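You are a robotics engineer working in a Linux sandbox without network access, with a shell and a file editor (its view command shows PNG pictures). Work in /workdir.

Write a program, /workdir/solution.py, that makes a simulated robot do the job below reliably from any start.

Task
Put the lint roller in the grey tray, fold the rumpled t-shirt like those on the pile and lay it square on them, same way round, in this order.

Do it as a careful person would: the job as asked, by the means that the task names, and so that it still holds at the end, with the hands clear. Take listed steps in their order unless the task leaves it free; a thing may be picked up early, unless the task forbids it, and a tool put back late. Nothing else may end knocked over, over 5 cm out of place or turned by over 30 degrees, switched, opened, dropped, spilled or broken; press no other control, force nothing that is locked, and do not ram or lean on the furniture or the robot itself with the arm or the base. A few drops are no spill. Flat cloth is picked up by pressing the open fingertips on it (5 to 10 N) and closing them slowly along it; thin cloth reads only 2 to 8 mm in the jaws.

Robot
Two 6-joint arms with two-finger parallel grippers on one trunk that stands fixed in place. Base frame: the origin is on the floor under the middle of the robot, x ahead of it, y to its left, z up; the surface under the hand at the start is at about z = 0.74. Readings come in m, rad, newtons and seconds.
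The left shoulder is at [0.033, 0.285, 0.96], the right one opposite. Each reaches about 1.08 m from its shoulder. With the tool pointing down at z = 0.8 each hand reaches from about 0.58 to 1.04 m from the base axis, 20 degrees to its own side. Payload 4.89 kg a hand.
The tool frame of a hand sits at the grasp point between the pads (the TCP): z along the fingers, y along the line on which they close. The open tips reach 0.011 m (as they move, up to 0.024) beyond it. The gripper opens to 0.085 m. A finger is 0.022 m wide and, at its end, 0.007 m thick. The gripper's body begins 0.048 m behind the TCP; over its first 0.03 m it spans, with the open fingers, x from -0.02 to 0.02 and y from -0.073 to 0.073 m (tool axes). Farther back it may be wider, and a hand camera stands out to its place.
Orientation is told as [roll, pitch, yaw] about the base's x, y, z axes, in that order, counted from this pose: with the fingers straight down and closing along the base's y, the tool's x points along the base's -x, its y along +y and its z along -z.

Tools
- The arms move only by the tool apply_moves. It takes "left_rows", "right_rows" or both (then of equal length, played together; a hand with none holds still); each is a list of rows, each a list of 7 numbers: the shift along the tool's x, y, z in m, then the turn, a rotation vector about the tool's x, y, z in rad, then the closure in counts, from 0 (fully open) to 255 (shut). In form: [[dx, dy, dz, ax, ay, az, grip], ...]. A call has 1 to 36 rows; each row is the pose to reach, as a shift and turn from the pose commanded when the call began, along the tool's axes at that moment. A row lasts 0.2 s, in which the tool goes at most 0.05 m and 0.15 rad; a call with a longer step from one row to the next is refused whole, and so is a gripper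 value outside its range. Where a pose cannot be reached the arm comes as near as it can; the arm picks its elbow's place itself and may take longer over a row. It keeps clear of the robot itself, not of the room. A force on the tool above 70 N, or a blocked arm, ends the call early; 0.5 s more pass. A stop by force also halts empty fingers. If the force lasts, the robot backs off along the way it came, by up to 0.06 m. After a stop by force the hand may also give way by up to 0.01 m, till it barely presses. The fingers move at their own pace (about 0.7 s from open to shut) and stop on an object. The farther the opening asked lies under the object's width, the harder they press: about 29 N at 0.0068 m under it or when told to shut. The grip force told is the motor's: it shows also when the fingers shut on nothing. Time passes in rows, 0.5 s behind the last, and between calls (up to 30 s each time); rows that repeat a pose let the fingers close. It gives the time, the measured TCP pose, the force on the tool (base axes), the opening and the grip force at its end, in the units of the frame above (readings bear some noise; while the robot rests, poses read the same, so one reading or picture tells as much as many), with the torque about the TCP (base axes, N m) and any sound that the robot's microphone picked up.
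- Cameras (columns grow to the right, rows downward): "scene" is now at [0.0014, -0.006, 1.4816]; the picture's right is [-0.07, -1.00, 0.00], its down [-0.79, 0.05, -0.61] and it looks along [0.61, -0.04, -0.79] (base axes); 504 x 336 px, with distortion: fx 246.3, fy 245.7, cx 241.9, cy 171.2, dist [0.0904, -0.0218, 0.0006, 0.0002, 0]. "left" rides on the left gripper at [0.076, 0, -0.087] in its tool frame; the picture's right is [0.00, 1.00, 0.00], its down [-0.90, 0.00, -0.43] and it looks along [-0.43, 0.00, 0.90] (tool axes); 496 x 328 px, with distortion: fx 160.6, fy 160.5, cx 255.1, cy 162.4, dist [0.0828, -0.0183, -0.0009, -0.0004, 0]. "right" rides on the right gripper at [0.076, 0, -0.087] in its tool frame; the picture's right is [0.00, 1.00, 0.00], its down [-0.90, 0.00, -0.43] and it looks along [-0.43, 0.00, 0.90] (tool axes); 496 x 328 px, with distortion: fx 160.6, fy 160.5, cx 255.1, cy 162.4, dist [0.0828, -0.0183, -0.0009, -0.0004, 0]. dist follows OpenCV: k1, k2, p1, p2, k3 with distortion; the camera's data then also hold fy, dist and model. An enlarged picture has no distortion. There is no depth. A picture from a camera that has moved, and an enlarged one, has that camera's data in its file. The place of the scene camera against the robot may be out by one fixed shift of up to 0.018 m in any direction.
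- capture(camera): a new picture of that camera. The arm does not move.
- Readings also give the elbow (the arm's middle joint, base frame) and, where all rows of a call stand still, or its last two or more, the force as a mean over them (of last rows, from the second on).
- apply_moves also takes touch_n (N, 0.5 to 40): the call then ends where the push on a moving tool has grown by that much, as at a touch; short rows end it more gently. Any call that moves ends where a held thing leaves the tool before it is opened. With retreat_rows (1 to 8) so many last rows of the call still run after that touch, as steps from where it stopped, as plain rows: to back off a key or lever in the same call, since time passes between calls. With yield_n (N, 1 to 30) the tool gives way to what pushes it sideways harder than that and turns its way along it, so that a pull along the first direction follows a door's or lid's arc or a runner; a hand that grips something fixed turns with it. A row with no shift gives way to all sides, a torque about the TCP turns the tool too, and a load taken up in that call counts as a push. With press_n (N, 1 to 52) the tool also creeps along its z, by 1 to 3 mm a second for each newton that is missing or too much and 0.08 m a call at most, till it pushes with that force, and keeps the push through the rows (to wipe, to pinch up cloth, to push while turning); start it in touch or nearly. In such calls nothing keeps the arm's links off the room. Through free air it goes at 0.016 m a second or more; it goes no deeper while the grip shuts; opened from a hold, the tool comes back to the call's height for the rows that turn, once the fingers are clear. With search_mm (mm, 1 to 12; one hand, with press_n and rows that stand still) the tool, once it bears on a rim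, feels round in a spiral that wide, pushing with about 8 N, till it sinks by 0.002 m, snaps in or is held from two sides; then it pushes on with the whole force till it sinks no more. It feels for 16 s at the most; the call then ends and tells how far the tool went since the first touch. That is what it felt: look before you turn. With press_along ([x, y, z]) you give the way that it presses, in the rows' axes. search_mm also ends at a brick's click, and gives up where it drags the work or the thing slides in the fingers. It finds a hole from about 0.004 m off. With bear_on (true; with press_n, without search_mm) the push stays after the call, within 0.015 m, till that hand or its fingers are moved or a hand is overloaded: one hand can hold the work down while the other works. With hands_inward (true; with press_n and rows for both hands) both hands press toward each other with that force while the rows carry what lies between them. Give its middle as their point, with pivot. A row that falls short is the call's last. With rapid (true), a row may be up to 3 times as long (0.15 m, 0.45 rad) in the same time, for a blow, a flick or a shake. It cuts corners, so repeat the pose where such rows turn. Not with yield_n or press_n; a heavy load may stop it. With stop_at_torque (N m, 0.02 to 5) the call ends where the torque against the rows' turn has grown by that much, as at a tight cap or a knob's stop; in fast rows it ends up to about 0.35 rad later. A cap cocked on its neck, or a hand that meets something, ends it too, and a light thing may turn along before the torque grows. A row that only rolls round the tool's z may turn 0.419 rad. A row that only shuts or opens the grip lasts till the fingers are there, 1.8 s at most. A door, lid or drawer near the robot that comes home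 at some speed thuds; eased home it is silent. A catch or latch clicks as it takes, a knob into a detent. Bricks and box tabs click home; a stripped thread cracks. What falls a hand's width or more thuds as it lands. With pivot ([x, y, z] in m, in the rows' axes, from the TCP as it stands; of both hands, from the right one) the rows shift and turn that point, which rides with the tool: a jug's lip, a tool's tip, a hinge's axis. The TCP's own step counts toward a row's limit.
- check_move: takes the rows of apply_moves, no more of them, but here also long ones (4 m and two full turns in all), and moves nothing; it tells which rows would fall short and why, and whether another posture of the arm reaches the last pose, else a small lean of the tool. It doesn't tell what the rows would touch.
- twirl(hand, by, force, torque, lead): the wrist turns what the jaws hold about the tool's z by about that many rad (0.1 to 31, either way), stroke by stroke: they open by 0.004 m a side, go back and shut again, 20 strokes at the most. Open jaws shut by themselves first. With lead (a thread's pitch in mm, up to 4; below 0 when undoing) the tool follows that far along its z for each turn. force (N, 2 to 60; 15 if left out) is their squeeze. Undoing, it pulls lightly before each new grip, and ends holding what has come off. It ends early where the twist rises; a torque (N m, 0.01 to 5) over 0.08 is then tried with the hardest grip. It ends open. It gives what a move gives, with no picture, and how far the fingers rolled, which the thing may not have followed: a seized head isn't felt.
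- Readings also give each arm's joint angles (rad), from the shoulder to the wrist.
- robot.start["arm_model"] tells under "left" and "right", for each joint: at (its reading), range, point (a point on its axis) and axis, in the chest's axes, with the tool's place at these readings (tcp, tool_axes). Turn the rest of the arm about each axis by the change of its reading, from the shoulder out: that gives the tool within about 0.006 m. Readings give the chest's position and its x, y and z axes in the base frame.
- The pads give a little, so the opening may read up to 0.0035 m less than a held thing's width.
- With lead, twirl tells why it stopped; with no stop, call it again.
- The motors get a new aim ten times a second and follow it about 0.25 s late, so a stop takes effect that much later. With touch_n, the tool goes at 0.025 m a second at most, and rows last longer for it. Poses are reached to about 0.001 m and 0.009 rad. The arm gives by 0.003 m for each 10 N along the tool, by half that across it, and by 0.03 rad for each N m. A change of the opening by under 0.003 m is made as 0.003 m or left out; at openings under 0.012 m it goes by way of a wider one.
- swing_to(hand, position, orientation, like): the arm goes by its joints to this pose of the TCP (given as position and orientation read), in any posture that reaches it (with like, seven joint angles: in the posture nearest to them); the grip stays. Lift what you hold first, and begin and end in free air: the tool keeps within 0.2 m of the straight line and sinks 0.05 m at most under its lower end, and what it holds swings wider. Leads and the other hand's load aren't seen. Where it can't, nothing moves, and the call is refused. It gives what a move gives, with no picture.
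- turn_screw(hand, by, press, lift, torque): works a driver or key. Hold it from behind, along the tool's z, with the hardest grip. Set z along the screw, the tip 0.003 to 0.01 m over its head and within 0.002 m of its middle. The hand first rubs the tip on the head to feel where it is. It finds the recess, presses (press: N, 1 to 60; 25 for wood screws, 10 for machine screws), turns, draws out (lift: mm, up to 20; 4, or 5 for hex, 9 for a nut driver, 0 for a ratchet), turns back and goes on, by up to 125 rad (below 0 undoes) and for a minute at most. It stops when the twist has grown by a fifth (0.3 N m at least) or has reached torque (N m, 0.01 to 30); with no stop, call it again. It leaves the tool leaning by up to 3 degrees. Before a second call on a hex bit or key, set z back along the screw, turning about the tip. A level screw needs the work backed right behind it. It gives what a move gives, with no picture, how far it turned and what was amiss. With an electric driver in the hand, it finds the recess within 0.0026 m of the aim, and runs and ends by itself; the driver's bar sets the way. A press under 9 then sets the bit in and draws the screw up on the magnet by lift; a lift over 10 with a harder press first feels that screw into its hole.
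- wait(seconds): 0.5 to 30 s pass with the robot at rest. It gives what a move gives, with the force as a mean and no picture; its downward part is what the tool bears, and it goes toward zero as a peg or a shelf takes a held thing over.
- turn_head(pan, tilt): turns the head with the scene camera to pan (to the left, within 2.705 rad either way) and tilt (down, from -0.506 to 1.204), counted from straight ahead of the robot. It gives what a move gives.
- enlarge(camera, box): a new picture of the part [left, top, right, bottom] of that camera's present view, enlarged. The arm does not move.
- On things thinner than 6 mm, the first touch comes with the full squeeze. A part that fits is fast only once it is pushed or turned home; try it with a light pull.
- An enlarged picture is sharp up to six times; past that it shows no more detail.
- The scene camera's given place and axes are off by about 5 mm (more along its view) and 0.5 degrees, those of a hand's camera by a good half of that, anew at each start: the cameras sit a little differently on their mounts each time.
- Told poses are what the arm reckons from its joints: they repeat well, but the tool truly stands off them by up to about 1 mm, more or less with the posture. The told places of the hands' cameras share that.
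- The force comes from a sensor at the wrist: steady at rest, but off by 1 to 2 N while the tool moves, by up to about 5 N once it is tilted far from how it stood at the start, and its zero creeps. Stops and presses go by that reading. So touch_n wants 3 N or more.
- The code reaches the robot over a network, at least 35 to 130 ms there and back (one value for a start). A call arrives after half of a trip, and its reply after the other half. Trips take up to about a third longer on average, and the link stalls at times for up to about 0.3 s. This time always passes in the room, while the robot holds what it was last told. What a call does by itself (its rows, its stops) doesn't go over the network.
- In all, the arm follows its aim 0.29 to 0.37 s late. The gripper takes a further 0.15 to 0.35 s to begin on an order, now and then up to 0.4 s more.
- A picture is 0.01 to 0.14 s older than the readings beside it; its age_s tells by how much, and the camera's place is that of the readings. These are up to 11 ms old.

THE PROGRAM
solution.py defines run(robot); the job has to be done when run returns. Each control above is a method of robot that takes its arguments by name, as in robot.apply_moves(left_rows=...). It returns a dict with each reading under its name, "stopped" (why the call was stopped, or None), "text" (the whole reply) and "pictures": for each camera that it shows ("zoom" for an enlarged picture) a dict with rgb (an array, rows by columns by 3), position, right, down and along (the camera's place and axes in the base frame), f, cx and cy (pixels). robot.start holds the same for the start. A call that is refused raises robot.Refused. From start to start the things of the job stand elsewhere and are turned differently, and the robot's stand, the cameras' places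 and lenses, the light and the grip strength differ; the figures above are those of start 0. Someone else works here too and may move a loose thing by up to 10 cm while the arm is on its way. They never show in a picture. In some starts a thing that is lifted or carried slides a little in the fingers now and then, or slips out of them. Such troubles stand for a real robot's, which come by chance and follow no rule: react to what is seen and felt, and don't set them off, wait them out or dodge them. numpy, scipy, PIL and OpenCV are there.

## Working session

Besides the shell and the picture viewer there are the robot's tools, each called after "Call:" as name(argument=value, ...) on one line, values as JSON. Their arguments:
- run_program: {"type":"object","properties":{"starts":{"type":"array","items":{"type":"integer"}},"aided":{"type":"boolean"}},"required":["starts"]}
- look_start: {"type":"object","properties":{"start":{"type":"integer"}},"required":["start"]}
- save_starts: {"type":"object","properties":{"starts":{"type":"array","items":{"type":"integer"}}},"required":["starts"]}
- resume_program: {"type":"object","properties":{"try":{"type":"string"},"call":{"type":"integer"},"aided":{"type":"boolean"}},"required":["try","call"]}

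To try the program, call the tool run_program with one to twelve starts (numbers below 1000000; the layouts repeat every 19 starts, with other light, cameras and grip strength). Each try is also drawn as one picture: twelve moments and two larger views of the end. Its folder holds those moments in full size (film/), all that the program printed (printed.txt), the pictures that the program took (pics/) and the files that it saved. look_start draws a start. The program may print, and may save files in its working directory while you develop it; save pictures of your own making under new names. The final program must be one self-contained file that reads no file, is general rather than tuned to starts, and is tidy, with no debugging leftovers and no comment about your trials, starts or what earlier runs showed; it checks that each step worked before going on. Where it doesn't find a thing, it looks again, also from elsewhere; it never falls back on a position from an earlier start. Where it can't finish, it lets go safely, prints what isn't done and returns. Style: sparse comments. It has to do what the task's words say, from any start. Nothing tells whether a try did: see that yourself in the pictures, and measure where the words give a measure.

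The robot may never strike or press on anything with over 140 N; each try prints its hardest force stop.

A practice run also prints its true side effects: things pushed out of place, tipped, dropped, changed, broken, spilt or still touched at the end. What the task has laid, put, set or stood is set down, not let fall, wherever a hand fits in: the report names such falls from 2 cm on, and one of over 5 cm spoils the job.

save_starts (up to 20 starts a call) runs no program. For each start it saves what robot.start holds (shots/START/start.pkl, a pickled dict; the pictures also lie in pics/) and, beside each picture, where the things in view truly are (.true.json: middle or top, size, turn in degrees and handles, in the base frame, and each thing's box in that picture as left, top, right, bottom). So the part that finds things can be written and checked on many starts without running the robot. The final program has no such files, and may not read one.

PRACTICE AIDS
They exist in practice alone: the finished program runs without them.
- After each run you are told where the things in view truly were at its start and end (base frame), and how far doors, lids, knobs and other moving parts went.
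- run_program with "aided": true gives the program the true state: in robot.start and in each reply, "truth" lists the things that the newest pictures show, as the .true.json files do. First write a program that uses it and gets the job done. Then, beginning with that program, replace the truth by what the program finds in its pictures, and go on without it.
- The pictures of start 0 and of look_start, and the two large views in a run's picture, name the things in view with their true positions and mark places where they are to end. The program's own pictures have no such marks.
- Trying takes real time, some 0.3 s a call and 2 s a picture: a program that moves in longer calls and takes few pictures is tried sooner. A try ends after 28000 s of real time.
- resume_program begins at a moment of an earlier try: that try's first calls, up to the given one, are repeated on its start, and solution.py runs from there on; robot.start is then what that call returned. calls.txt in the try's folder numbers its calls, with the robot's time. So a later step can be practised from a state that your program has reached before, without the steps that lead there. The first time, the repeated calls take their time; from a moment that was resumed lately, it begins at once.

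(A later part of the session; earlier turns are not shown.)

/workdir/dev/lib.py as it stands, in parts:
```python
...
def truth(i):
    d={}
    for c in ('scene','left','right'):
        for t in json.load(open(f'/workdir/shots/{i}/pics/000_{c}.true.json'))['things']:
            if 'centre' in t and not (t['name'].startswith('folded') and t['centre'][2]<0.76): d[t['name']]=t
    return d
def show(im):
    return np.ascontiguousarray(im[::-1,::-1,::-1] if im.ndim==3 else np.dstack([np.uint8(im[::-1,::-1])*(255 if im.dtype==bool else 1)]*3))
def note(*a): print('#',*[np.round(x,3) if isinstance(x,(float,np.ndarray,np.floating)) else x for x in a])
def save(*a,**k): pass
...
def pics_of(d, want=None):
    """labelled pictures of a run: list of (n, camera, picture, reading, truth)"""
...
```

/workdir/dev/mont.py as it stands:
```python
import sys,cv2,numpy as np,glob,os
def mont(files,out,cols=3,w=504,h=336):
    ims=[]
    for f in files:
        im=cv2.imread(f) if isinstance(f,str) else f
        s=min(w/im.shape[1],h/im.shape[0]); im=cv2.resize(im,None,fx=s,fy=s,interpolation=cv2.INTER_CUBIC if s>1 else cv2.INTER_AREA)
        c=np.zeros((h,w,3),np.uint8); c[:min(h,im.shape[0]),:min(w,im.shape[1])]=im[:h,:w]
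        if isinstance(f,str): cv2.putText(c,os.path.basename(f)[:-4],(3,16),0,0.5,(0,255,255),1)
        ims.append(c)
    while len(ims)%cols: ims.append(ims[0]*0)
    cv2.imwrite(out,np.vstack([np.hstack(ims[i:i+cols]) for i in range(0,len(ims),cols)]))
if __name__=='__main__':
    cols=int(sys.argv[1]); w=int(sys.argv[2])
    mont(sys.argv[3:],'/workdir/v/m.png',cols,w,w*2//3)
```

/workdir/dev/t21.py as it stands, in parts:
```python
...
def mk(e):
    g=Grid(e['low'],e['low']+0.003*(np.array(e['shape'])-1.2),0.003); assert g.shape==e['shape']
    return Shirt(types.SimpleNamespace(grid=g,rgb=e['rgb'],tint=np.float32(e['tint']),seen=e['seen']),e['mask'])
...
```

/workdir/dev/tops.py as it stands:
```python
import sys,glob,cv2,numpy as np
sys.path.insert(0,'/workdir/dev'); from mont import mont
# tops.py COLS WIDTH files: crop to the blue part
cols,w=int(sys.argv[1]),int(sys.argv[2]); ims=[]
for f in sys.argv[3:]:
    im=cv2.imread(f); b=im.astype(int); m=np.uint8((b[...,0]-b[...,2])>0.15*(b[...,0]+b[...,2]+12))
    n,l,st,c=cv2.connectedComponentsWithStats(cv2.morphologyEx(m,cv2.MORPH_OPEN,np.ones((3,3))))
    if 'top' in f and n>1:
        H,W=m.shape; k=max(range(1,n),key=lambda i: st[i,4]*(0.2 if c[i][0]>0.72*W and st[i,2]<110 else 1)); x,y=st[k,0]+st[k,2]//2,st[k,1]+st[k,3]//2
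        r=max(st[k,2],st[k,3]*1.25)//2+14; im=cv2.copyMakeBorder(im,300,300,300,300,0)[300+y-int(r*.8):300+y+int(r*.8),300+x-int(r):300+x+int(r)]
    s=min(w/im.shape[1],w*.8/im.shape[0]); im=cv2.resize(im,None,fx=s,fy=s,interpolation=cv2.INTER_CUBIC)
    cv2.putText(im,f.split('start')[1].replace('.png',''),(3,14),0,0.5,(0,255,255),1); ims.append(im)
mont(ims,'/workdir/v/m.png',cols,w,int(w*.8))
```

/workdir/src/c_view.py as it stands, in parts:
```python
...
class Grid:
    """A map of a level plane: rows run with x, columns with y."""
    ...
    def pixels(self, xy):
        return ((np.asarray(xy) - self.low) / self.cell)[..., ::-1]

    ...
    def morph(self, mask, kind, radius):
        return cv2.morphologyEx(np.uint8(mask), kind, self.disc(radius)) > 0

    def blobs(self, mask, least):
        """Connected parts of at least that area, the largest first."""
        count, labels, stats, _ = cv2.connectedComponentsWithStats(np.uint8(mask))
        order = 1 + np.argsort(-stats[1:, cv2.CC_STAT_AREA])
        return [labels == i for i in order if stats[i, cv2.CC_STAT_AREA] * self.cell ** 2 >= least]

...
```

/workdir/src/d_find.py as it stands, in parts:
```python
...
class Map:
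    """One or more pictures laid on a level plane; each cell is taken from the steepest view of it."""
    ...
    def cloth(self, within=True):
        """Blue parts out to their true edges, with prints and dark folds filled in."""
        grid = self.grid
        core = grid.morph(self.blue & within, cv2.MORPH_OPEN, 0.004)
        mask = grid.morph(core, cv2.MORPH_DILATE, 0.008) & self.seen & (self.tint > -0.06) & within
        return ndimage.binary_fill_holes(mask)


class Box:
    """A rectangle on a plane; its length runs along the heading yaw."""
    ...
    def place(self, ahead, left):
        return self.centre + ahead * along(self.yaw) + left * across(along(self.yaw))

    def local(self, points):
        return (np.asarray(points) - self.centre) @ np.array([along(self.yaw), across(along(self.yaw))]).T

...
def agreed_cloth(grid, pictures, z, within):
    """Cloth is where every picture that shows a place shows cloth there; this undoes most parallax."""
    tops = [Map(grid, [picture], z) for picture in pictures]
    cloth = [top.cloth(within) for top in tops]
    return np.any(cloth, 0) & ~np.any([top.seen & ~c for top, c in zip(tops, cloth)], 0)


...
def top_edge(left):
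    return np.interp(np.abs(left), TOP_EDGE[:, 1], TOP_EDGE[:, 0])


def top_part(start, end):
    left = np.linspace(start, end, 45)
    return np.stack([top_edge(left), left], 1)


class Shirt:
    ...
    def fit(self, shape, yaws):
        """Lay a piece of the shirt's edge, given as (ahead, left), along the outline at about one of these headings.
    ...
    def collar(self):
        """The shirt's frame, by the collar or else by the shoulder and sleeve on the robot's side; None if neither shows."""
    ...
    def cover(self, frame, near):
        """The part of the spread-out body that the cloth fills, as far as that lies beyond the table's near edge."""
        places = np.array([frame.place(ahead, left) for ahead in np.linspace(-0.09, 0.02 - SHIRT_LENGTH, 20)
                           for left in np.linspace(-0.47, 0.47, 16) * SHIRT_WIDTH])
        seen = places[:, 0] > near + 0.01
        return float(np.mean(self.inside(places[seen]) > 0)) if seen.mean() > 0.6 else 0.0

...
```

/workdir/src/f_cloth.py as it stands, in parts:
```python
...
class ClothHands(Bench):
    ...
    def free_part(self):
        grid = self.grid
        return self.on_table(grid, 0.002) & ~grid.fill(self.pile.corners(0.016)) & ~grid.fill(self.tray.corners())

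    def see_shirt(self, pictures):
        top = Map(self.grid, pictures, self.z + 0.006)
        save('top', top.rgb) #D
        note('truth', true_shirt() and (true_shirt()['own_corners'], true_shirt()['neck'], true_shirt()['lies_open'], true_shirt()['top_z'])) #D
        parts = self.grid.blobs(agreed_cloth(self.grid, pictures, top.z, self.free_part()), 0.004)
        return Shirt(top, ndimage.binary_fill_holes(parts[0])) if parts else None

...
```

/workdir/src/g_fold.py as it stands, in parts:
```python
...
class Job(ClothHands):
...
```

View /workdir/v/m.png

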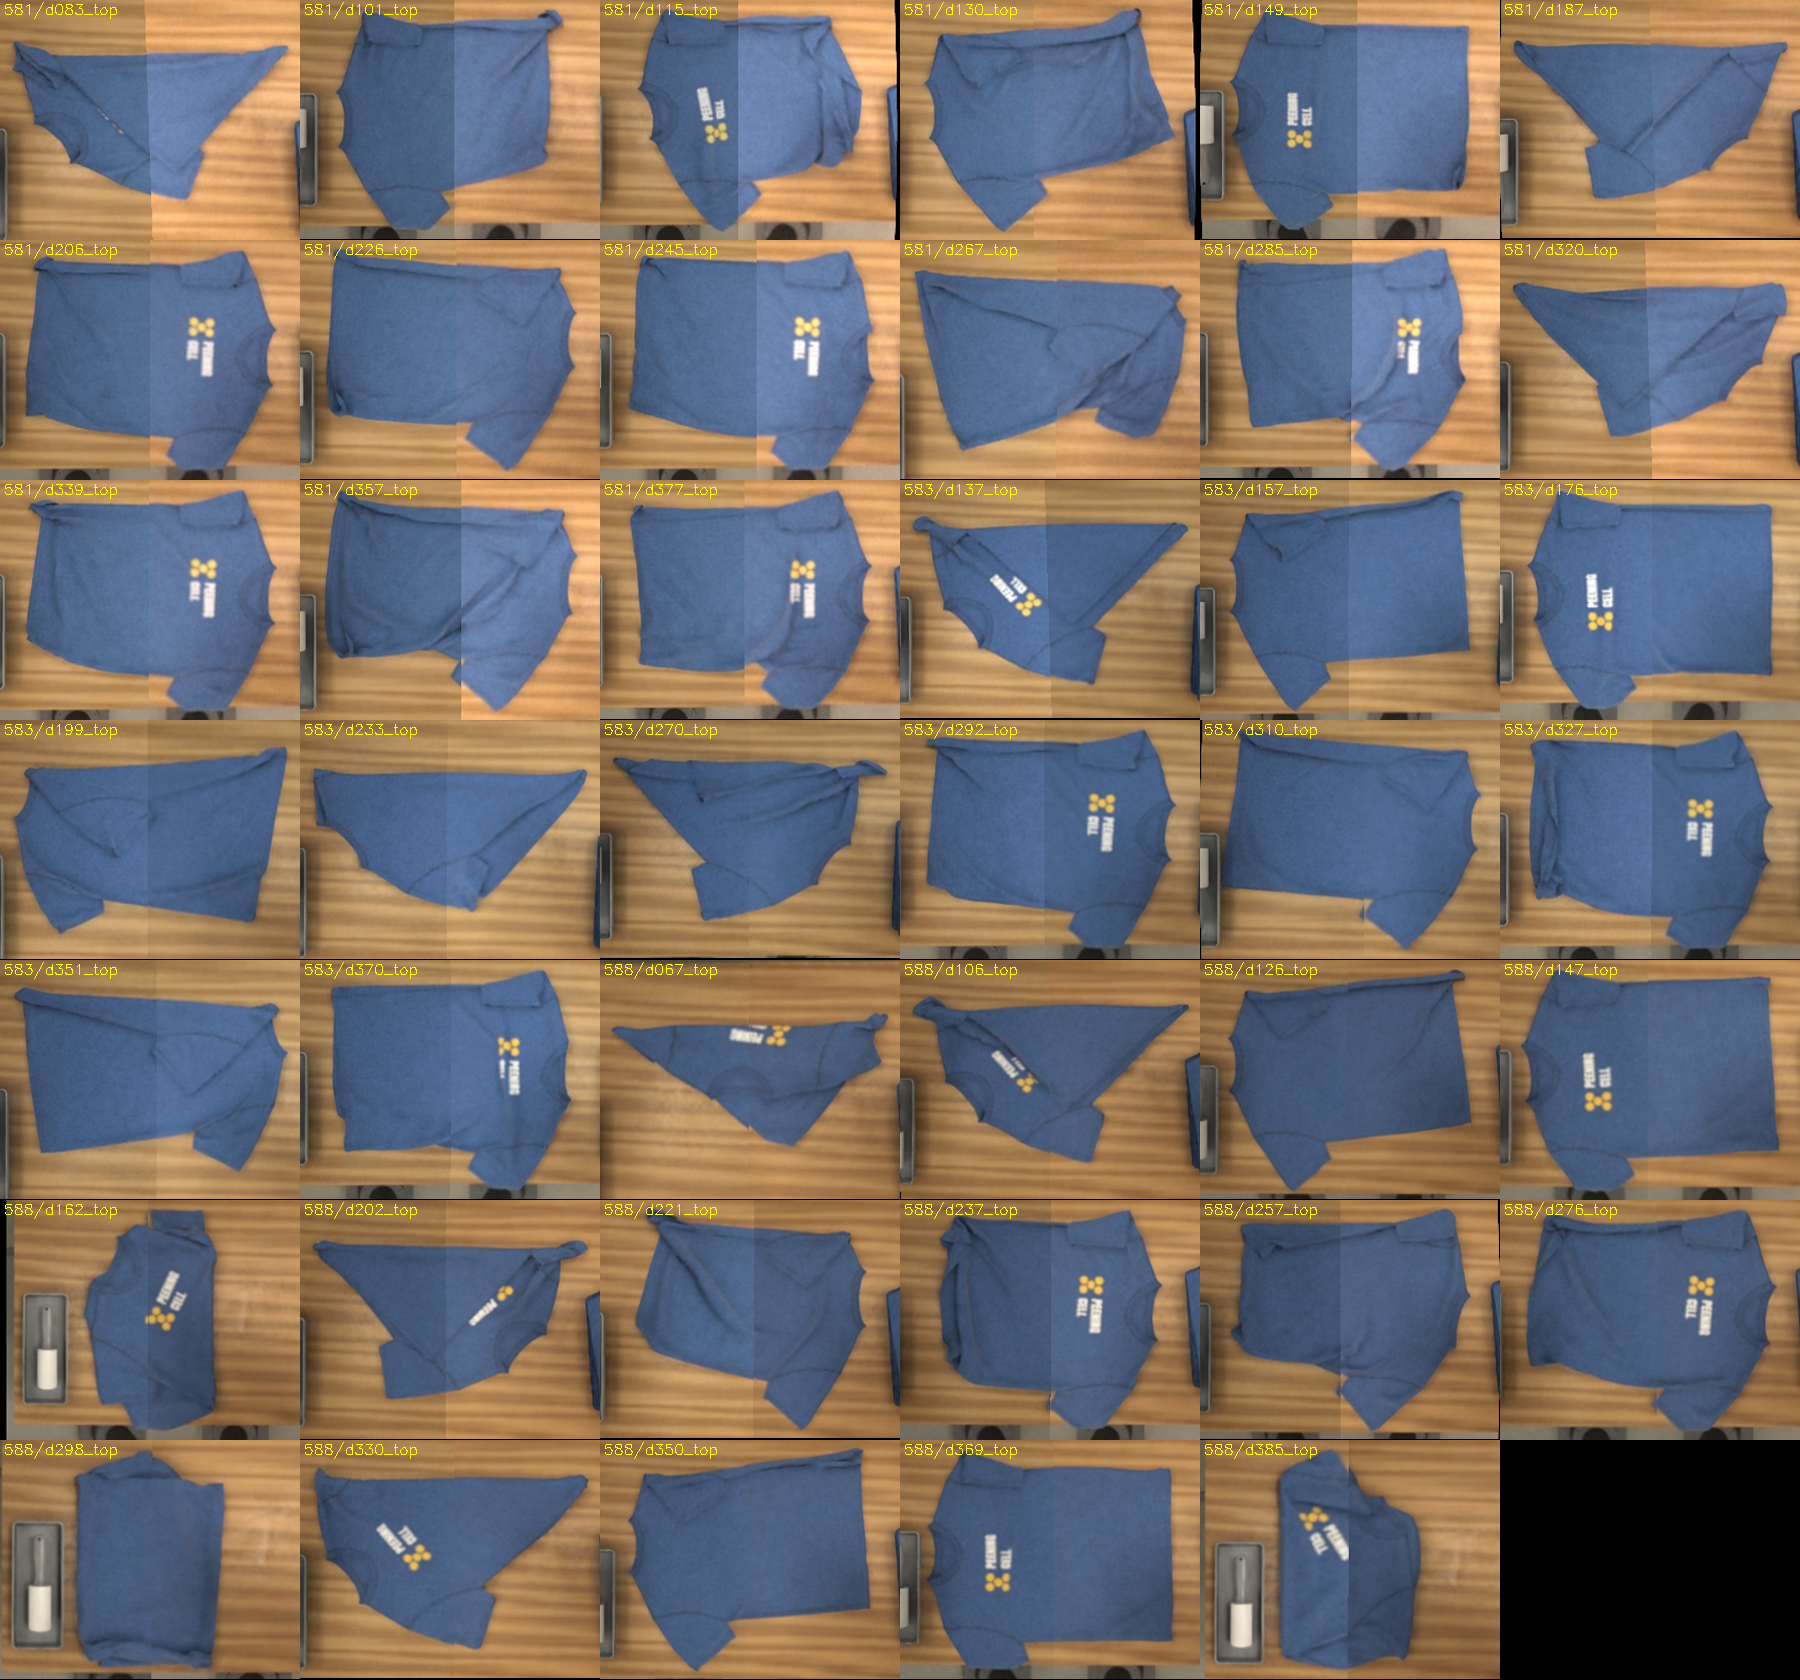

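```bash
cd /workdir && cat dev/t21.py dev/t22.py; ls -la dev/tops.pkl; ls runs | cut -c1-3 | sort | uniq -c; df -h /workdir | tail -1
```

```text
exec(open('/workdir/dev/lib.py').read())
D=pickle.load(open('dev/tops.pkl','rb'))
def mk(e):
    g=Grid(e['low'],e['low']+0.003*(np.array(e['shape'])-1.2),0.003); assert g.shape==e['shape']
    return Shirt(types.SimpleNamespace(grid=g,rgb=e['rgb'],tint=np.float32(e['tint']),seen=e['seen']),e['mask'])
def draw(e,S,F,text):
    g=S.grid; im=show(e['rgb']); px=lambda q: tuple(np.int32(np.array(g.shape[::-1])-1-g.pixels(q)))
    if F:
        for u in np.linspace(-.36,.36,49): cv2.circle(im,px(F.place(top_edge(u),u)),1,(0,0,255),-1)
        cv2.polylines(im,[np.array([px(F.place(v,u)) for v,u in ((-.28,.245),(-.66,.245),(-.66,-.245),(-.28,-.245))])],False,(0,0,255))
    if e['truth']: cv2.circle(im,px(np.array(e['truth']['neck'][:2])),4,(0,255,0),1)
    cv2.putText(im,e['name'],(2,14),0,.55,(0,255,255),1); cv2.putText(im,text,(2,32),0,.55,(255,255,255),1); return im
if __name__=='__main__':
    ims=[]
    for e in D:
        S=mk(e); F=S.fit_collar.__func__; F=S.collar(); m=S.miss
        if F is None and S.grid.area(S.mask)>0.1:
            _f=S.fit_collar; S.fit_collar=lambda s,r,most:_f(s,r,1); F=S.collar()
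            ims.append(draw(e,S,F,'%.1f c%.2f a%.2f'%(1e3*m,S.cover(F,e['near']),S.grid.area(S.mask))))
        else: print(e['name'],'%.1f'%(1e3*m),F and '%.2f'%S.cover(F,e['near']),'%.2f'%S.grid.area(S.mask),end=' | ')
    mont(ims,'v/m.png',5,349,308)
exec(open('/workdir/dev/t21.py').read().split("if __name__")[0])
MOST=1
ims=[]
for e in D:
    S=mk(e)
    if S.grid.area(S.mask)<0.1: continue
    t0=time.time(); F=S.collar(); m=S.miss; t1=time.time(); N=S.near_shoulder(); t2=time.time()
    c=S.cover(N,e['near']); tn=norm(N.centre-e['truth']['neck'][:2]) if e['truth'] else 0
    if F is None or (c>.4 and norm(N.centre-F.centre)>.03): ims.append(draw(e,S,N,'%.1f/%.1f c%.2f'%(1e3*m,1e3*S.miss,c)))
    else: print(e['name'],'%.1f/%.1f c%.2f d%.0f y%.0f'%(1e3*m,1e3*S.miss,c,1e3*norm(N.centre-F.centre),np.degrees(wrap(N.yaw-F.yaw))),end=' | ')
print(t1-t0,t2-t1)
mont(ims,'v/m.png',6,300,265)
-rw-r--r-- 1 agent agent 109655706 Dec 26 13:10 dev/tops.pkl
      1 002
      1 003
      4 004
      6 005
     10 006
      1 007
      1 008
      1 009
      3 010
     12 011
      6 012
      1 013
     12 014
      1 015
      1 016
      1 017
      1 018
      1 019
     12 020
     12 021
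     12 022
/dev/vda        252G  3.3G   78G   5% /
```

```bash
cd /workdir && cat > dev/mkset.py <<'E'
"""dataset of all looks: mkset.py out runs..."""
exec(open('/workdir/dev/lib.py').read())
import re,zlib
out=[]
for d in sys.argv[2:]:
    num=int(d.split('start')[1]); tx,ty=truth(num%19)['grey tray']['centre'][:2]
    n=0; S=[]; last='start'; tray=pile=None; pins=[]
    for l in open(d+'/log.txt'):
        m=re.match(r'(\d+) \w+ r',l)
        if m: n=int(m[1])
        w=[float(x) for x in re.findall(r'-?\d+\.?\d*',l)[:8]]
        if l.startswith('# pile ['): pile=Box(w[:2],w[2],w[3],np.radians(w[4]))
        if l.startswith('# tray [['): tray=Box(w[:2],w[2],w[3],np.radians(w[4]))
        if l.startswith('# turn'): last='turn%s'%w[0]
        if l.startswith('# halve '): last='halve'
        if l.startswith('# hang'): last='shake'
        if l.startswith('# TROUBLE'): last+='!'
        if l.startswith('# OUT'): last+='?'
        if l.startswith('# state'):
            if last!='start' and not last.endswith('??') : S.append((n,pile,tray,last,l.strip()))
    P=pics_of(d,{n+k for n,*_ in S for k in (1,2)})
    for n,pile,tray,last,l in S:
        ps=[p for p in P if p[0] in (n+1,n+2)]
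        if len(ps)<2: continue
        job=Job.__new__(Job); job.z=.74; job.table=(tx-.215,tx+.535,ty-1.05,ty+.25); job.grid=Grid((tx-.365,ty-1.08),(tx+.535,ty+.28),.003); job.pile=pile; job.tray=tray
        pics=[p[2] for p in ps]; top=Map(job.grid,pics,.746)
        parts=job.grid.blobs(agreed_cloth(job.grid,pics,top.z,job.free_part()),.004)
        if not parts: continue
        out.append(dict(name='%d/%d'%(num,n+2),last=last,line=l,low=job.grid.low,shape=job.grid.shape,rgb=top.rgb,tint=np.float16(top.tint),seen=top.seen,mask=ndimage.binary_fill_holes(parts[0]),truth=ps[1][4],near=tx-.215))
    print(d,len(out),flush=True)
pickle.dump(out,open(sys.argv[1],'wb'))
E
sed -i 's/^def note(\*a): print/def note(*a):\n    if a[0] not in ("truth",): print/' dev/lib.py; time python3 dev/mkset.py dev/set2.pkl runs/022_start* runs/020_start* | tail -2; ls -la dev/set2.pkl
```

```text
runs/020_start205 160
runs/020_start207 166
-rw-r--r-- 1 agent agent 159447820 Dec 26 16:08 dev/set2.pkl
real	0m16.452s
user	0m15.172s
sys	0m1.147s
```

```bash
cd /workdir && cat > dev/t26.py <<'E'
exec(open('/workdir/dev/lib.py').read())
D=pickle.load(open('dev/set2.pkl','rb'))
exec(open('/workdir/dev/t21.py').read().split("D=pickle.load(open('dev/tops.pkl','rb'))")[1].split("if __name__")[0])
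def crop(e,im,r=150):
    c=np.argwhere(e['mask'][::-1,::-1]); y,x=(c.min(0)+c.max(0))//2
    return cv2.copyMakeBorder(im,300,300,300,300,0)[300+y-int(r*.85):300+y+int(r*.85),300+x-r:300+x+r].copy()
def pic(e,S,F,text,k=1,r=150,pts=()):
    g=S.grid; im=show(e['rgb']); px=lambda q: (np.array(g.shape[::-1])-1-g.pixels(q))
    c=np.argwhere(e['mask'][::-1,::-1]); y,x=(c.min(0)+c.max(0))//2; im=cv2.resize(crop(e,im,r),None,fx=k,fy=k,interpolation=cv2.INTER_CUBIC)
    P=lambda q: tuple(np.int32((px(q)-(x-r,y-int(r*.85))+.5)*k))
    if k>1:
        for q in S.outline: cv2.circle(im,P(q),0,(255,255,255),-1)
    if F:
        for u in np.linspace(-.36,.36,49): cv2.circle(im,P(F.place(top_edge(u),u)),1,(0,0,255),-1)
        cv2.polylines(im,[np.array([P(F.place(v,u)) for v,u in ((-.28,.245),(-.66,.245),(-.66,-.245),(-.28,-.245))])],False,(0,0,255))
    for q in pts: cv2.circle(im,P(q),3,(0,255,255),-1)
    if e['truth']:
        for q in [e['truth']['neck']]+e['truth']['own_corners']: cv2.circle(im,P(np.array(q[:2])),4,(0,255,0),1)
    cv2.putText(im,e['name']+' '+e['last'],(2,14),0,.5,(0,255,255),1); cv2.putText(im,text,(2,32),0,.5,(255,255,255),1); return im
if __name__=='__main__':
    ims=[]
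    for e in D:
        if e['name'] in sys.argv[1:]:
            S=mk(e); F,m=S.fit(top_part(-0.14,0.14),np.arange(-np.pi,np.pi,0.08)); ims.append(pic(e,S,F,'%.1f'%(1e3*m),2))
    mont(ims,'v/m.png',3,600,510)
E
python3 dev/t26.py 581/149 583/176 588/147 588/369 581/245 581/206
```

```text
(no output)
```

View /workdir/v/m.png

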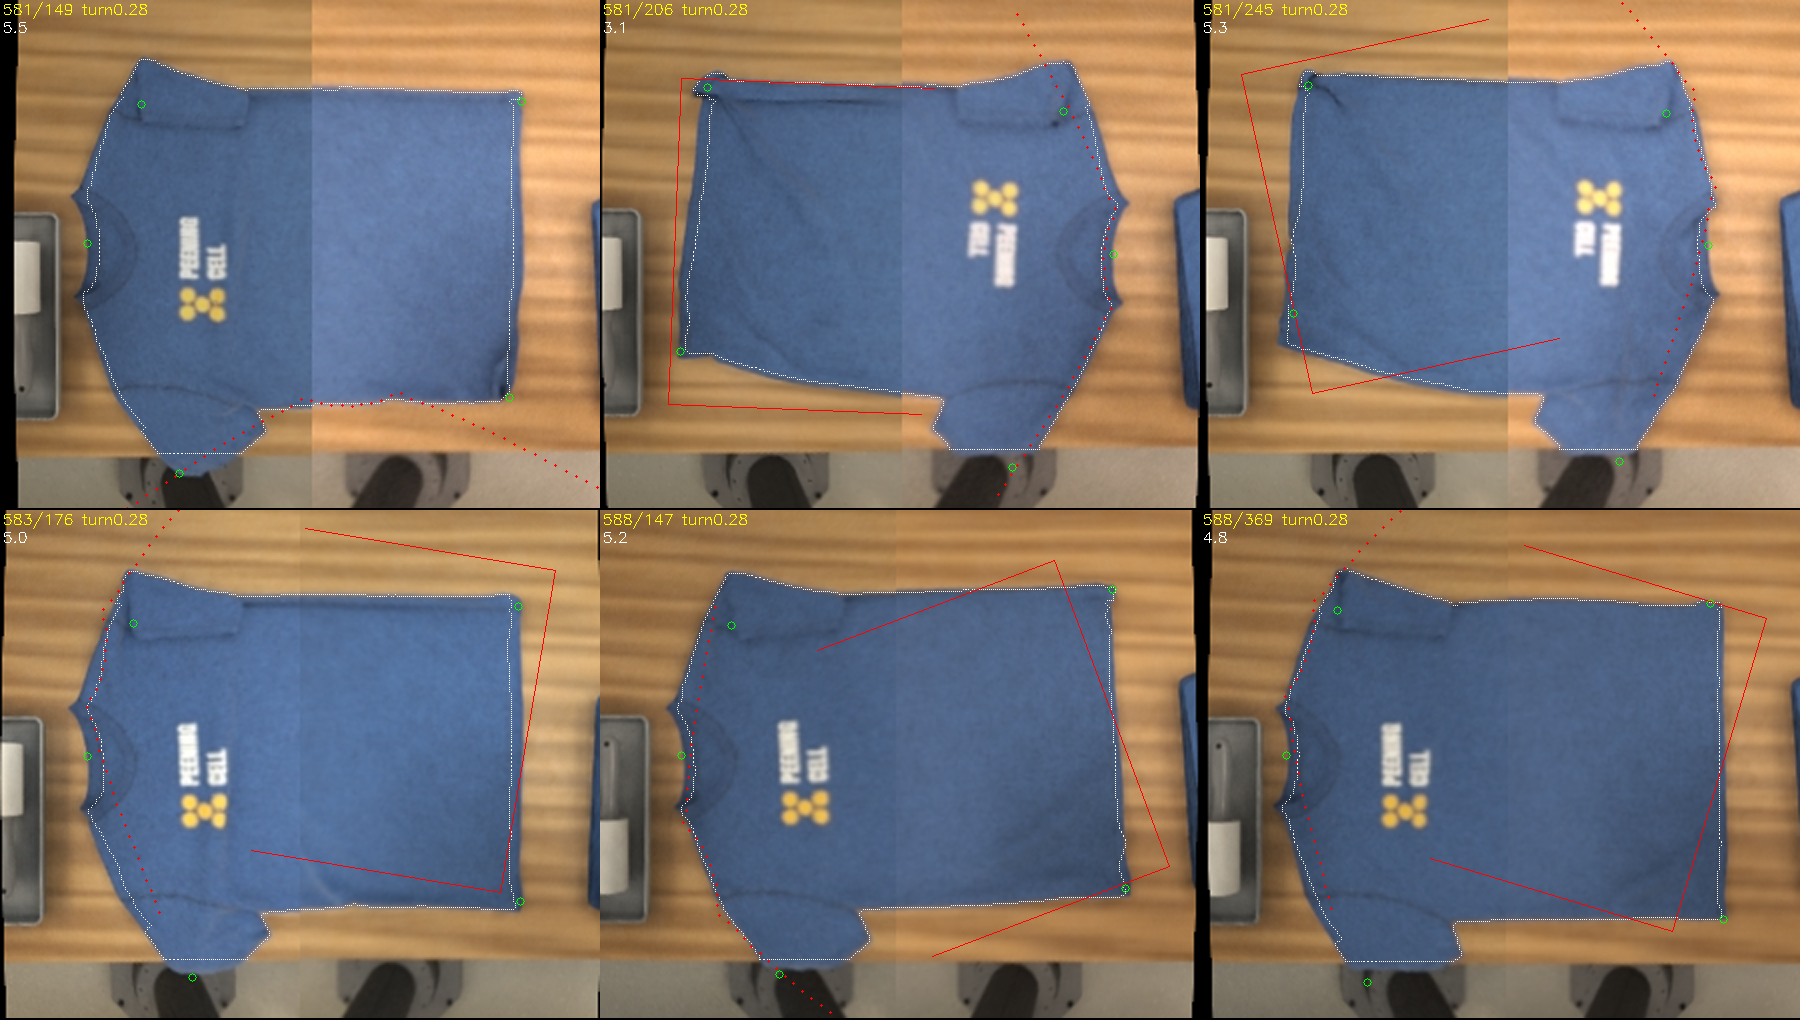

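```bash
cd /workdir && python3 - <<'E'
s=open('dev/mkset.py').read()
s=s.replace("out.append(dict(","sure=ndimage.binary_fill_holes(parts[0]); g=job.grid; sharp=g.blobs(top.cloth(job.free_part())&g.morph(sure,cv2.MORPH_DILATE,.025),.004)[0]\n        out.append(dict(sure=sure,").replace("mask=ndimage.binary_fill_holes(parts[0]),truth","mask=ndimage.binary_fill_holes(sharp),truth").replace("top=Map(job.grid,pics,.746)","top=Map(job.grid,pics,.746)")
open('dev/mkset.py','w').write(s)
E
python3 dev/mkset.py dev/set2.pkl runs/022_start* runs/020_start* | tail -1; cat > dev/t27.py <<'E'
exec(open('/workdir/dev/t26.py').read().split("if __name__=='__main__':")[0])
ims=[]
for e in D:
    if not e['last'].startswith(sys.argv[1]) : continue
    S=mk(e); F=S.collar(); m=S.miss
    t='%.1f'%(1e3*m)
    if F and e['truth']:
        d=F.local(e['truth']['neck'][:2]); t+=' n%.0f,%.0f c%.2f'%(1e3*(d[0]+.017),1e3*d[1],S.cover(F,e['near']))
    ims.append(pic(e,S,F,t))
k=int(sys.argv[2]) if len(sys.argv)>2 else 0; print(len(ims))
mont(ims[k*42:k*42+42],'v/m.png',6,300,255)
E
python3 dev/t27.py turn0.28
```

```text
runs/020_start207 166
43
```

View /workdir/v/m.png

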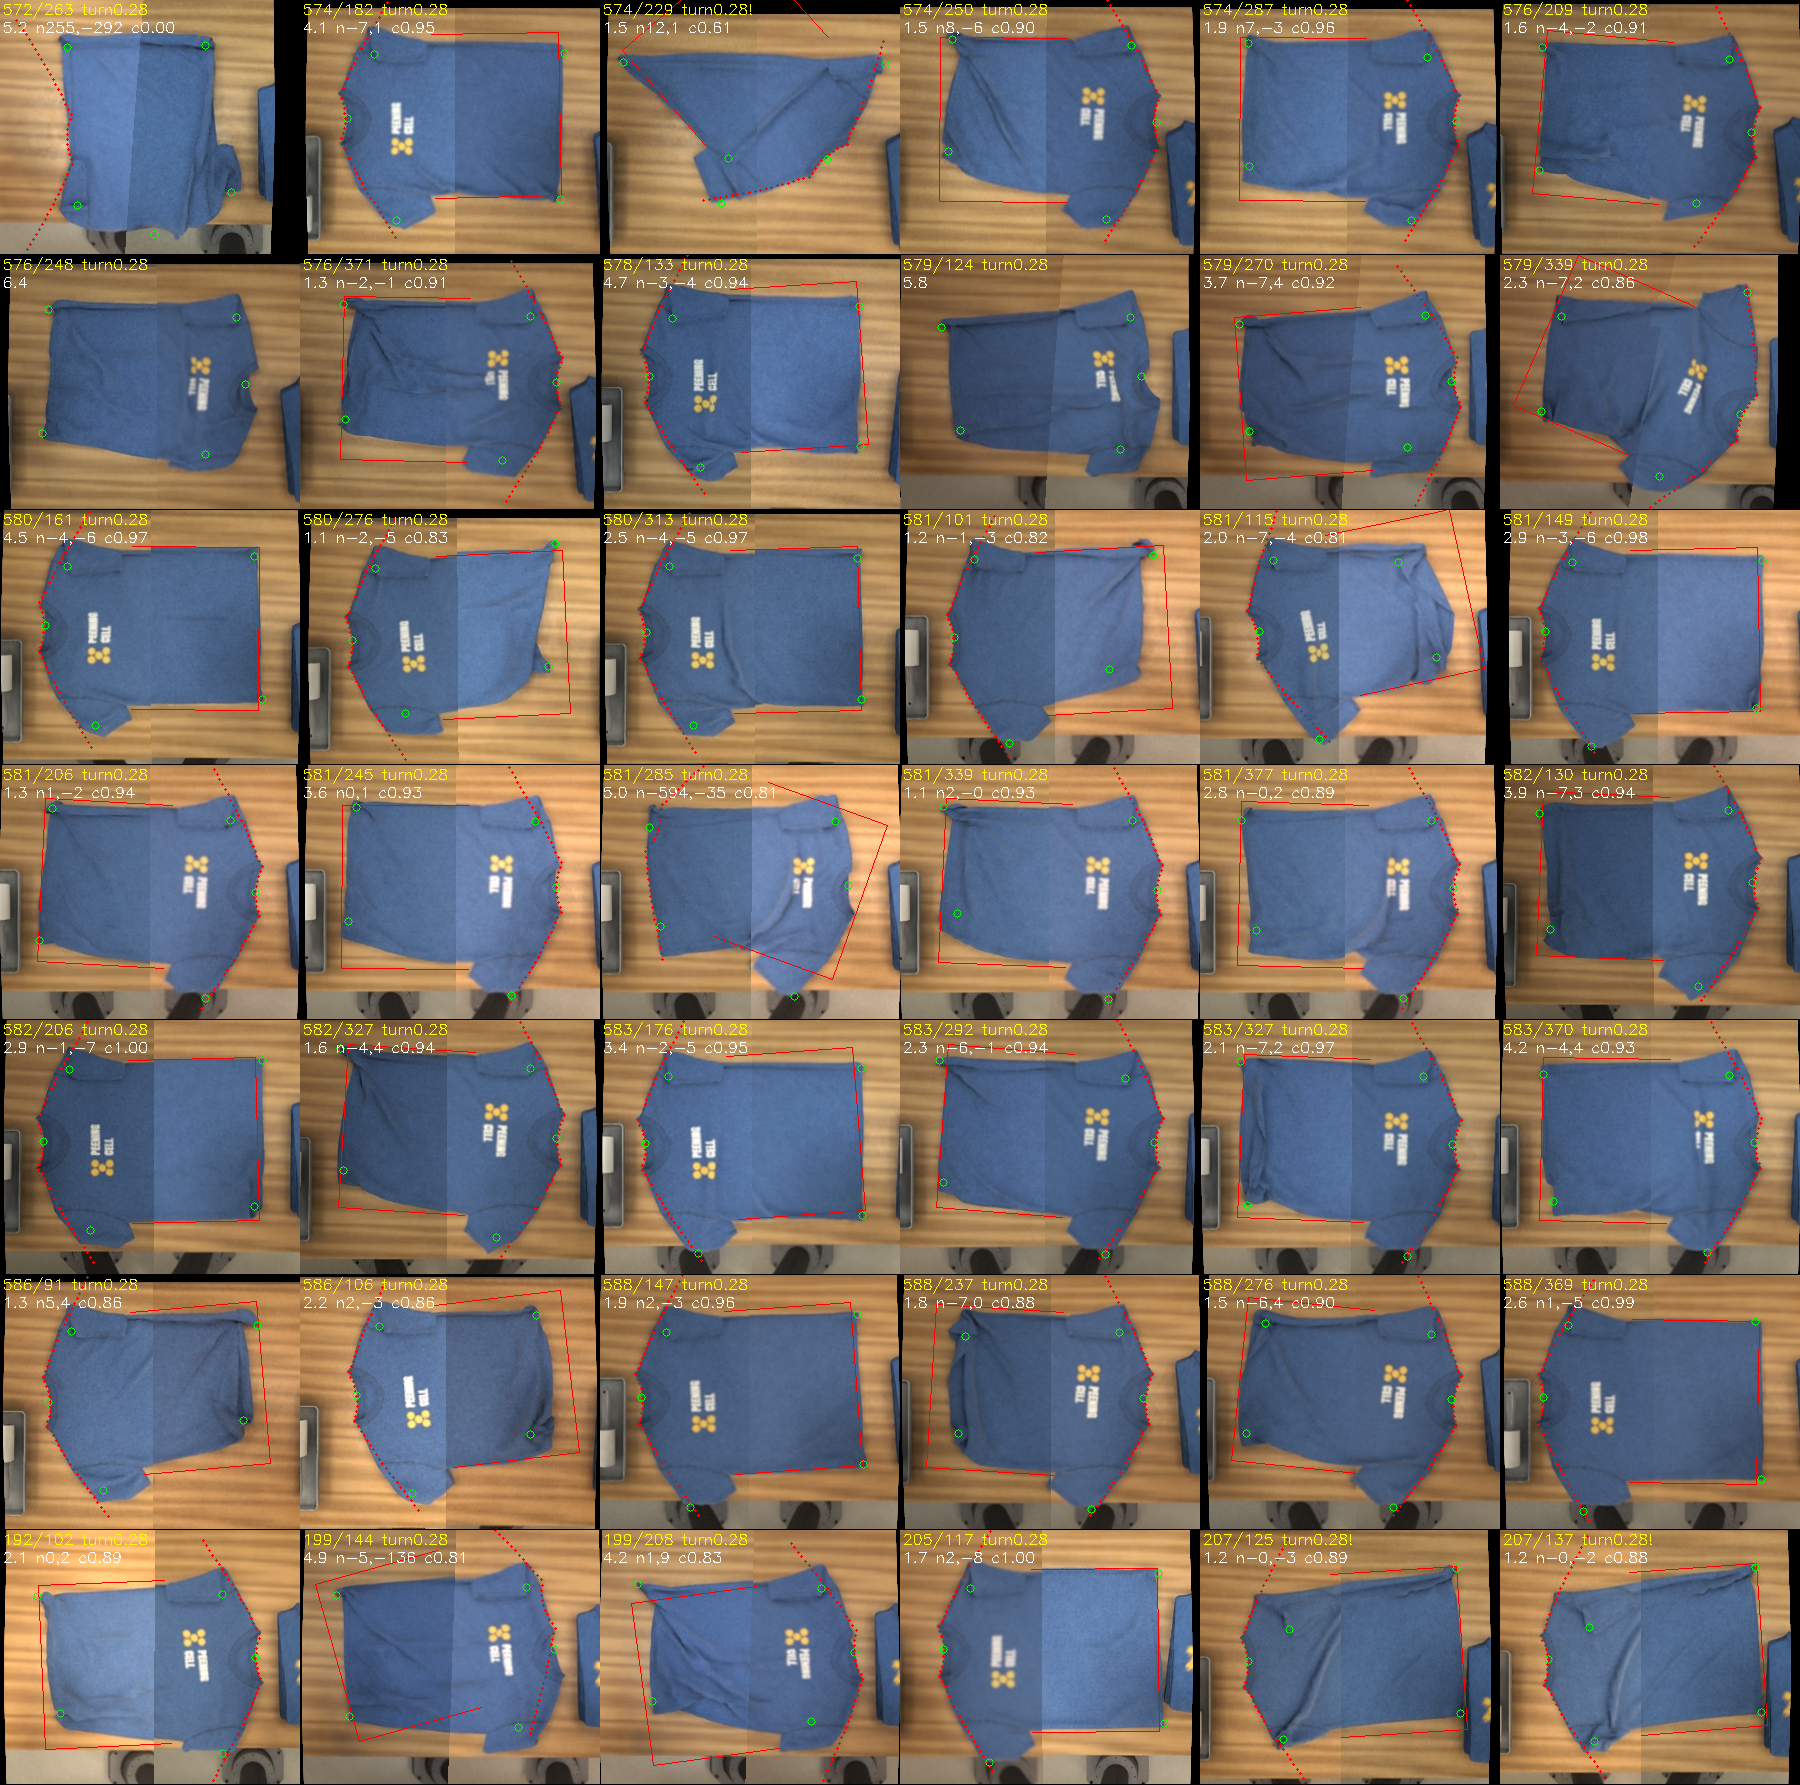

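```bash
cd /workdir && for s in 574 578 586 582; do echo == $s; grep -E "^# (true|laid|open|pat|halve |goal|push|pile)" runs/022_start$s/log.txt | tail -14 | sed -E 's/name:blue work t-shirt, //; s/own_corners:.*lies_open/lo/' | cut -c1-250; done; python3 dev/tops.py 4 450 $(for s in 574 578 586 582; do ls runs/022_start$s/*top.png | tail -1; ls runs/022_start$s/*pile.png | tail -3; done)
```

```text
== 574
# open [0.242 -0.215] [-0.188 0.012] [-0.637 -0.644 -0.639]
# halve [[0.546 -0.020] [0.946 -0.036]] -92.3 [0.600 0.307] -90 1.000
# goal [0.553 -0.243] 0.280
# pile [0.553 -0.545] 0.347 0.271 5.885 0.779 [-0.019 0.030] 73.32 [[[0.551 -0.543 0.769] -84] [[0.566 -0.531 0.749] -86]]
# push 0.300 0.102 0.000 0.085
# pile [0.543 -0.240] 0.347 0.268 8.107 0.779 [-0.018 0.031] 73.44 [[[0.541 -0.238 0.769] -82] [[0.554 -0.231 0.749] -84]]
# true {centre:[0.536 -0.240 0.793], corners:[[0.361 -0.133 0.801] [0.417 -0.378 0.810] [0.733 -0.346 0.780] [0.674 -0.092 0.782]], top_z:0.827, lo:0.270, neck:[0.709 -0.218 0.781]} [[[0.541 -0.238 0.769] -82] [[0.554 -0.231 0.749] -84]]
# laid [0.006 -0.001] 0.354 0.276 0.829 edges [0.009 0.004] proud 0.005 0.013 collar -0.001 print [0.000 0.002] 71.56
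# pat [0.408 -0.370 0.809] [0.100 -0.200 2.700]
# pat [0.377 -0.153 0.809] [-0.700 -0.200 8.700]
# true {centre:[0.536 -0.240 0.792], corners:[[0.360 -0.137 0.786] [0.418 -0.379 0.803] [0.733 -0.346 0.780] [0.674 -0.093 0.782]], top_z:0.823, lo:0.270, neck:[0.709 -0.218 0.781]} [[[0.541 -0.238 0.769] -82] [[0.554 -0.231 0.749] -84]]
# laid [0.006 -0.000] 0.354 0.276 0.781 edges [0.009 0.004] proud 0.005 0.013 collar -0.001 print [-0.001 0.001] 72.04
# push 0.304 -0.070 0.000 0.085
# pile [0.561 -0.556] 0.351 0.273 7.286 0.795 [-0.006 0.001] 71.2 [[[0.553 -0.549 0.769] -84] [[0.567 -0.540 0.749] -85]]
== 578
# goal [0.519 -0.259] 0.189
# pile [0.520 -0.588] 0.349 0.272 -4.179 0.779 [-0.018 0.030] 75.72 [[[0.520 -0.586 0.769] -94] [[0.537 -0.588 0.749] -96]]
# push 0.328 -0.073 0.000 0.085
# pile [0.518 -0.259] 0.349 0.270 -1.564 0.779 [-0.018 0.031] 76.68 [[[0.519 -0.257 0.769] -92] [[0.537 -0.262 0.749] -93]]
# true {centre:[0.500 -0.265 0.792], corners:[[0.333 -0.355 0.806] [0.656 -0.398 0.785] [0.673 -0.129 0.787] [0.344 -0.127 0.793]], top_z:0.833, lo:0.280, neck:[0.680 -0.276 0.781]} [[[0.519 -0.257 0.769] -92] [[0.537 -0.262 0.749] -93]]
# laid [-0.001 -0.004] 0.355 0.282 -1.031 edges [0.004 0.010] proud 0.008 0.017 collar -0.007 print [-0.006 0.046] 73.4
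# pat [0.363 -0.366 0.815] [-0.400 -0.400 6.200]
# pat [0.369 -0.145 0.812] [-0.500 -1.100 5.200]
# true {centre:[0.500 -0.265 0.792], corners:[[0.331 -0.359 0.796] [0.656 -0.398 0.784] [0.673 -0.129 0.787] [0.345 -0.128 0.792]], top_z:0.816, lo:0.280, neck:[0.680 -0.276 0.781]} [[[0.519 -0.257 0.769] -92] [[0.537 -0.262 0.749] -93]]
# laid [-0.001 -0.004] 0.356 0.283 -1.236 edges [0.005 0.011] proud 0.007 0.017 collar -0.005 print [-0.006 0.046] 74.32
# push 0.328 0.076 0.000 0.085
# pile [0.504 -0.606] 0.358 0.280 -5.392 0.795 [-0.005 0.046] 73.56 [[[0.509 -0.594 0.769] -94] [[0.527 -0.600 0.749] -95]]
# push 0.019 0.300 0.000 0.085
# pile [0.505 -0.601] 0.357 0.278 -5.052 0.795 [-0.005 0.046] 73.56 [[[0.510 -0.590 0.769] -93] [[0.527 -0.598 0.749] -95]]
== 586
# open [0.236 -0.226] [-0.182 0.036] [-0.573 -0.598 -0.582]
# halve [[0.534 -0.040] [0.933 -0.013]] 93.88 [0.600 0.317] -90 1.000
# goal [0.586 -0.233] 0.200
# pile [0.586 -0.558] 0.346 0.270 -1.096 0.778 [-0.018 0.029] 73.44 [[[0.591 -0.560 0.769] -91] [[0.608 -0.557 0.749] -93]]
# push 0.326 -0.023 0.000 0.085
# pile [0.585 -0.228] 0.346 0.267 0.642 0.778 [-0.018 0.030] 73.64 [[[0.590 -0.229 0.769] -90] [[0.606 -0.231 0.749] -91]]
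# true {centre:[0.564 -0.231 0.792], corners:[[0.406 -0.100 0.801] [0.396 -0.347 0.805] [0.727 -0.359 0.790] [0.727 -0.091 0.782]], top_z:0.824, lo:0.270, neck:[0.744 -0.230 0.781]} [[[0.590 -0.229 0.769] -90] [[0.606 -0.231 0.749] -91]]
# laid [-0.008 0.003] 0.351 0.275 -1.149 edges [0.010 0.007] proud 0.006 0.018 collar -0.003 print [-0.023 0.041] 71.24
# pat [0.435 -0.341 0.815] [-0.500 -0.400 5.000]
# pat [0.432 -0.119 0.808] [-2.000 -1.800 6.900]
# true {centre:[0.564 -0.231 0.791], corners:[[0.406 -0.100 0.798] [0.396 -0.350 0.793] [0.728 -0.359 0.790] [0.727 -0.091 0.782]], top_z:0.815, lo:0.270, neck:[0.744 -0.230 0.781]} [[[0.590 -0.229 0.769] -90] [[0.606 -0.231 0.749] -91]]
# laid [-0.008 0.002] 0.351 0.275 -0.985 edges [0.011 0.006] proud 0.006 0.018 collar -0.003 print [-0.022 0.041] 71.4
# push 0.330 0.022 0.000 0.085
# pile [0.572 -0.568] 0.351 0.272 -1.858 0.794 [-0.016 0.037] 69.36 [[[0.585 -0.566 0.769] -91] [[0.602 -0.568 0.749] -92]]
== 582
# open [0.220 -0.240] [-0.199 0.025] [-0.599 -0.658 -0.637]
# halve [[0.547 -0.047] [0.946 -0.072]] -93.58 [0.641 0.267] -90 1.000
# goal [0.648 -0.248] 0.440
# pile [0.648 -0.588] 0.353 0.276 1.460 0.778 [-0.018 0.031] 73.44 [[[0.656 -0.590 0.769] -88] [[0.673 -0.584 0.749] -91]]
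# push 0.340 0.025 0.000 0.085
# pile [0.643 -0.243] 0.353 0.273 3.982 0.778 [-0.018 0.032] 73.76 [[[0.651 -0.244 0.769] -86] [[0.666 -0.243 0.749] -88]]
# true {centre:[0.634 -0.247 0.791], corners:[[0.474 -0.122 0.791] [0.481 -0.382 0.798] [0.805 -0.370 0.780] [0.806 -0.114 0.779]], top_z:0.827, lo:0.280, neck:[0.801 -0.228 0.785]} [[[0.651 -0.244 0.769] -86] [[0.666 -0.243 0.749] -88]]
# laid [-0.001 0.000] 0.350 0.284 -0.386 edges [-0.000 0.005] proud 0.006 0.011 collar 0.002 print [-0.030 0.035] 70.16
# pat [0.500 -0.363 0.814] [0.000 -0.900 5.400]
# pat [0.484 -0.144 0.808] [0.100 0.000 9.100]
# true {centre:[0.633 -0.248 0.790], corners:[[0.476 -0.122 0.791] [0.484 -0.392 0.790] [0.805 -0.370 0.780] [0.806 -0.114 0.779]], top_z:0.809, lo:0.280, neck:[0.801 -0.228 0.785]} [[[0.651 -0.244 0.769] -86] [[0.666 -0.243 0.749] -88]]
# laid [-0.001 -0.000] 0.351 0.285 -0.046 edges [-0.000 0.006] proud 0.006 0.011 collar 0.002 print [-0.031 0.034] 72.12
# push 0.344 -0.010 0.000 0.085
# pile [0.642 -0.592] 0.348 0.287 1.339 0.794 [-0.029 0.036] 71.96 [[[0.653 -0.589 0.769] -89] [[0.669 -0.587 0.749] -90]]
```

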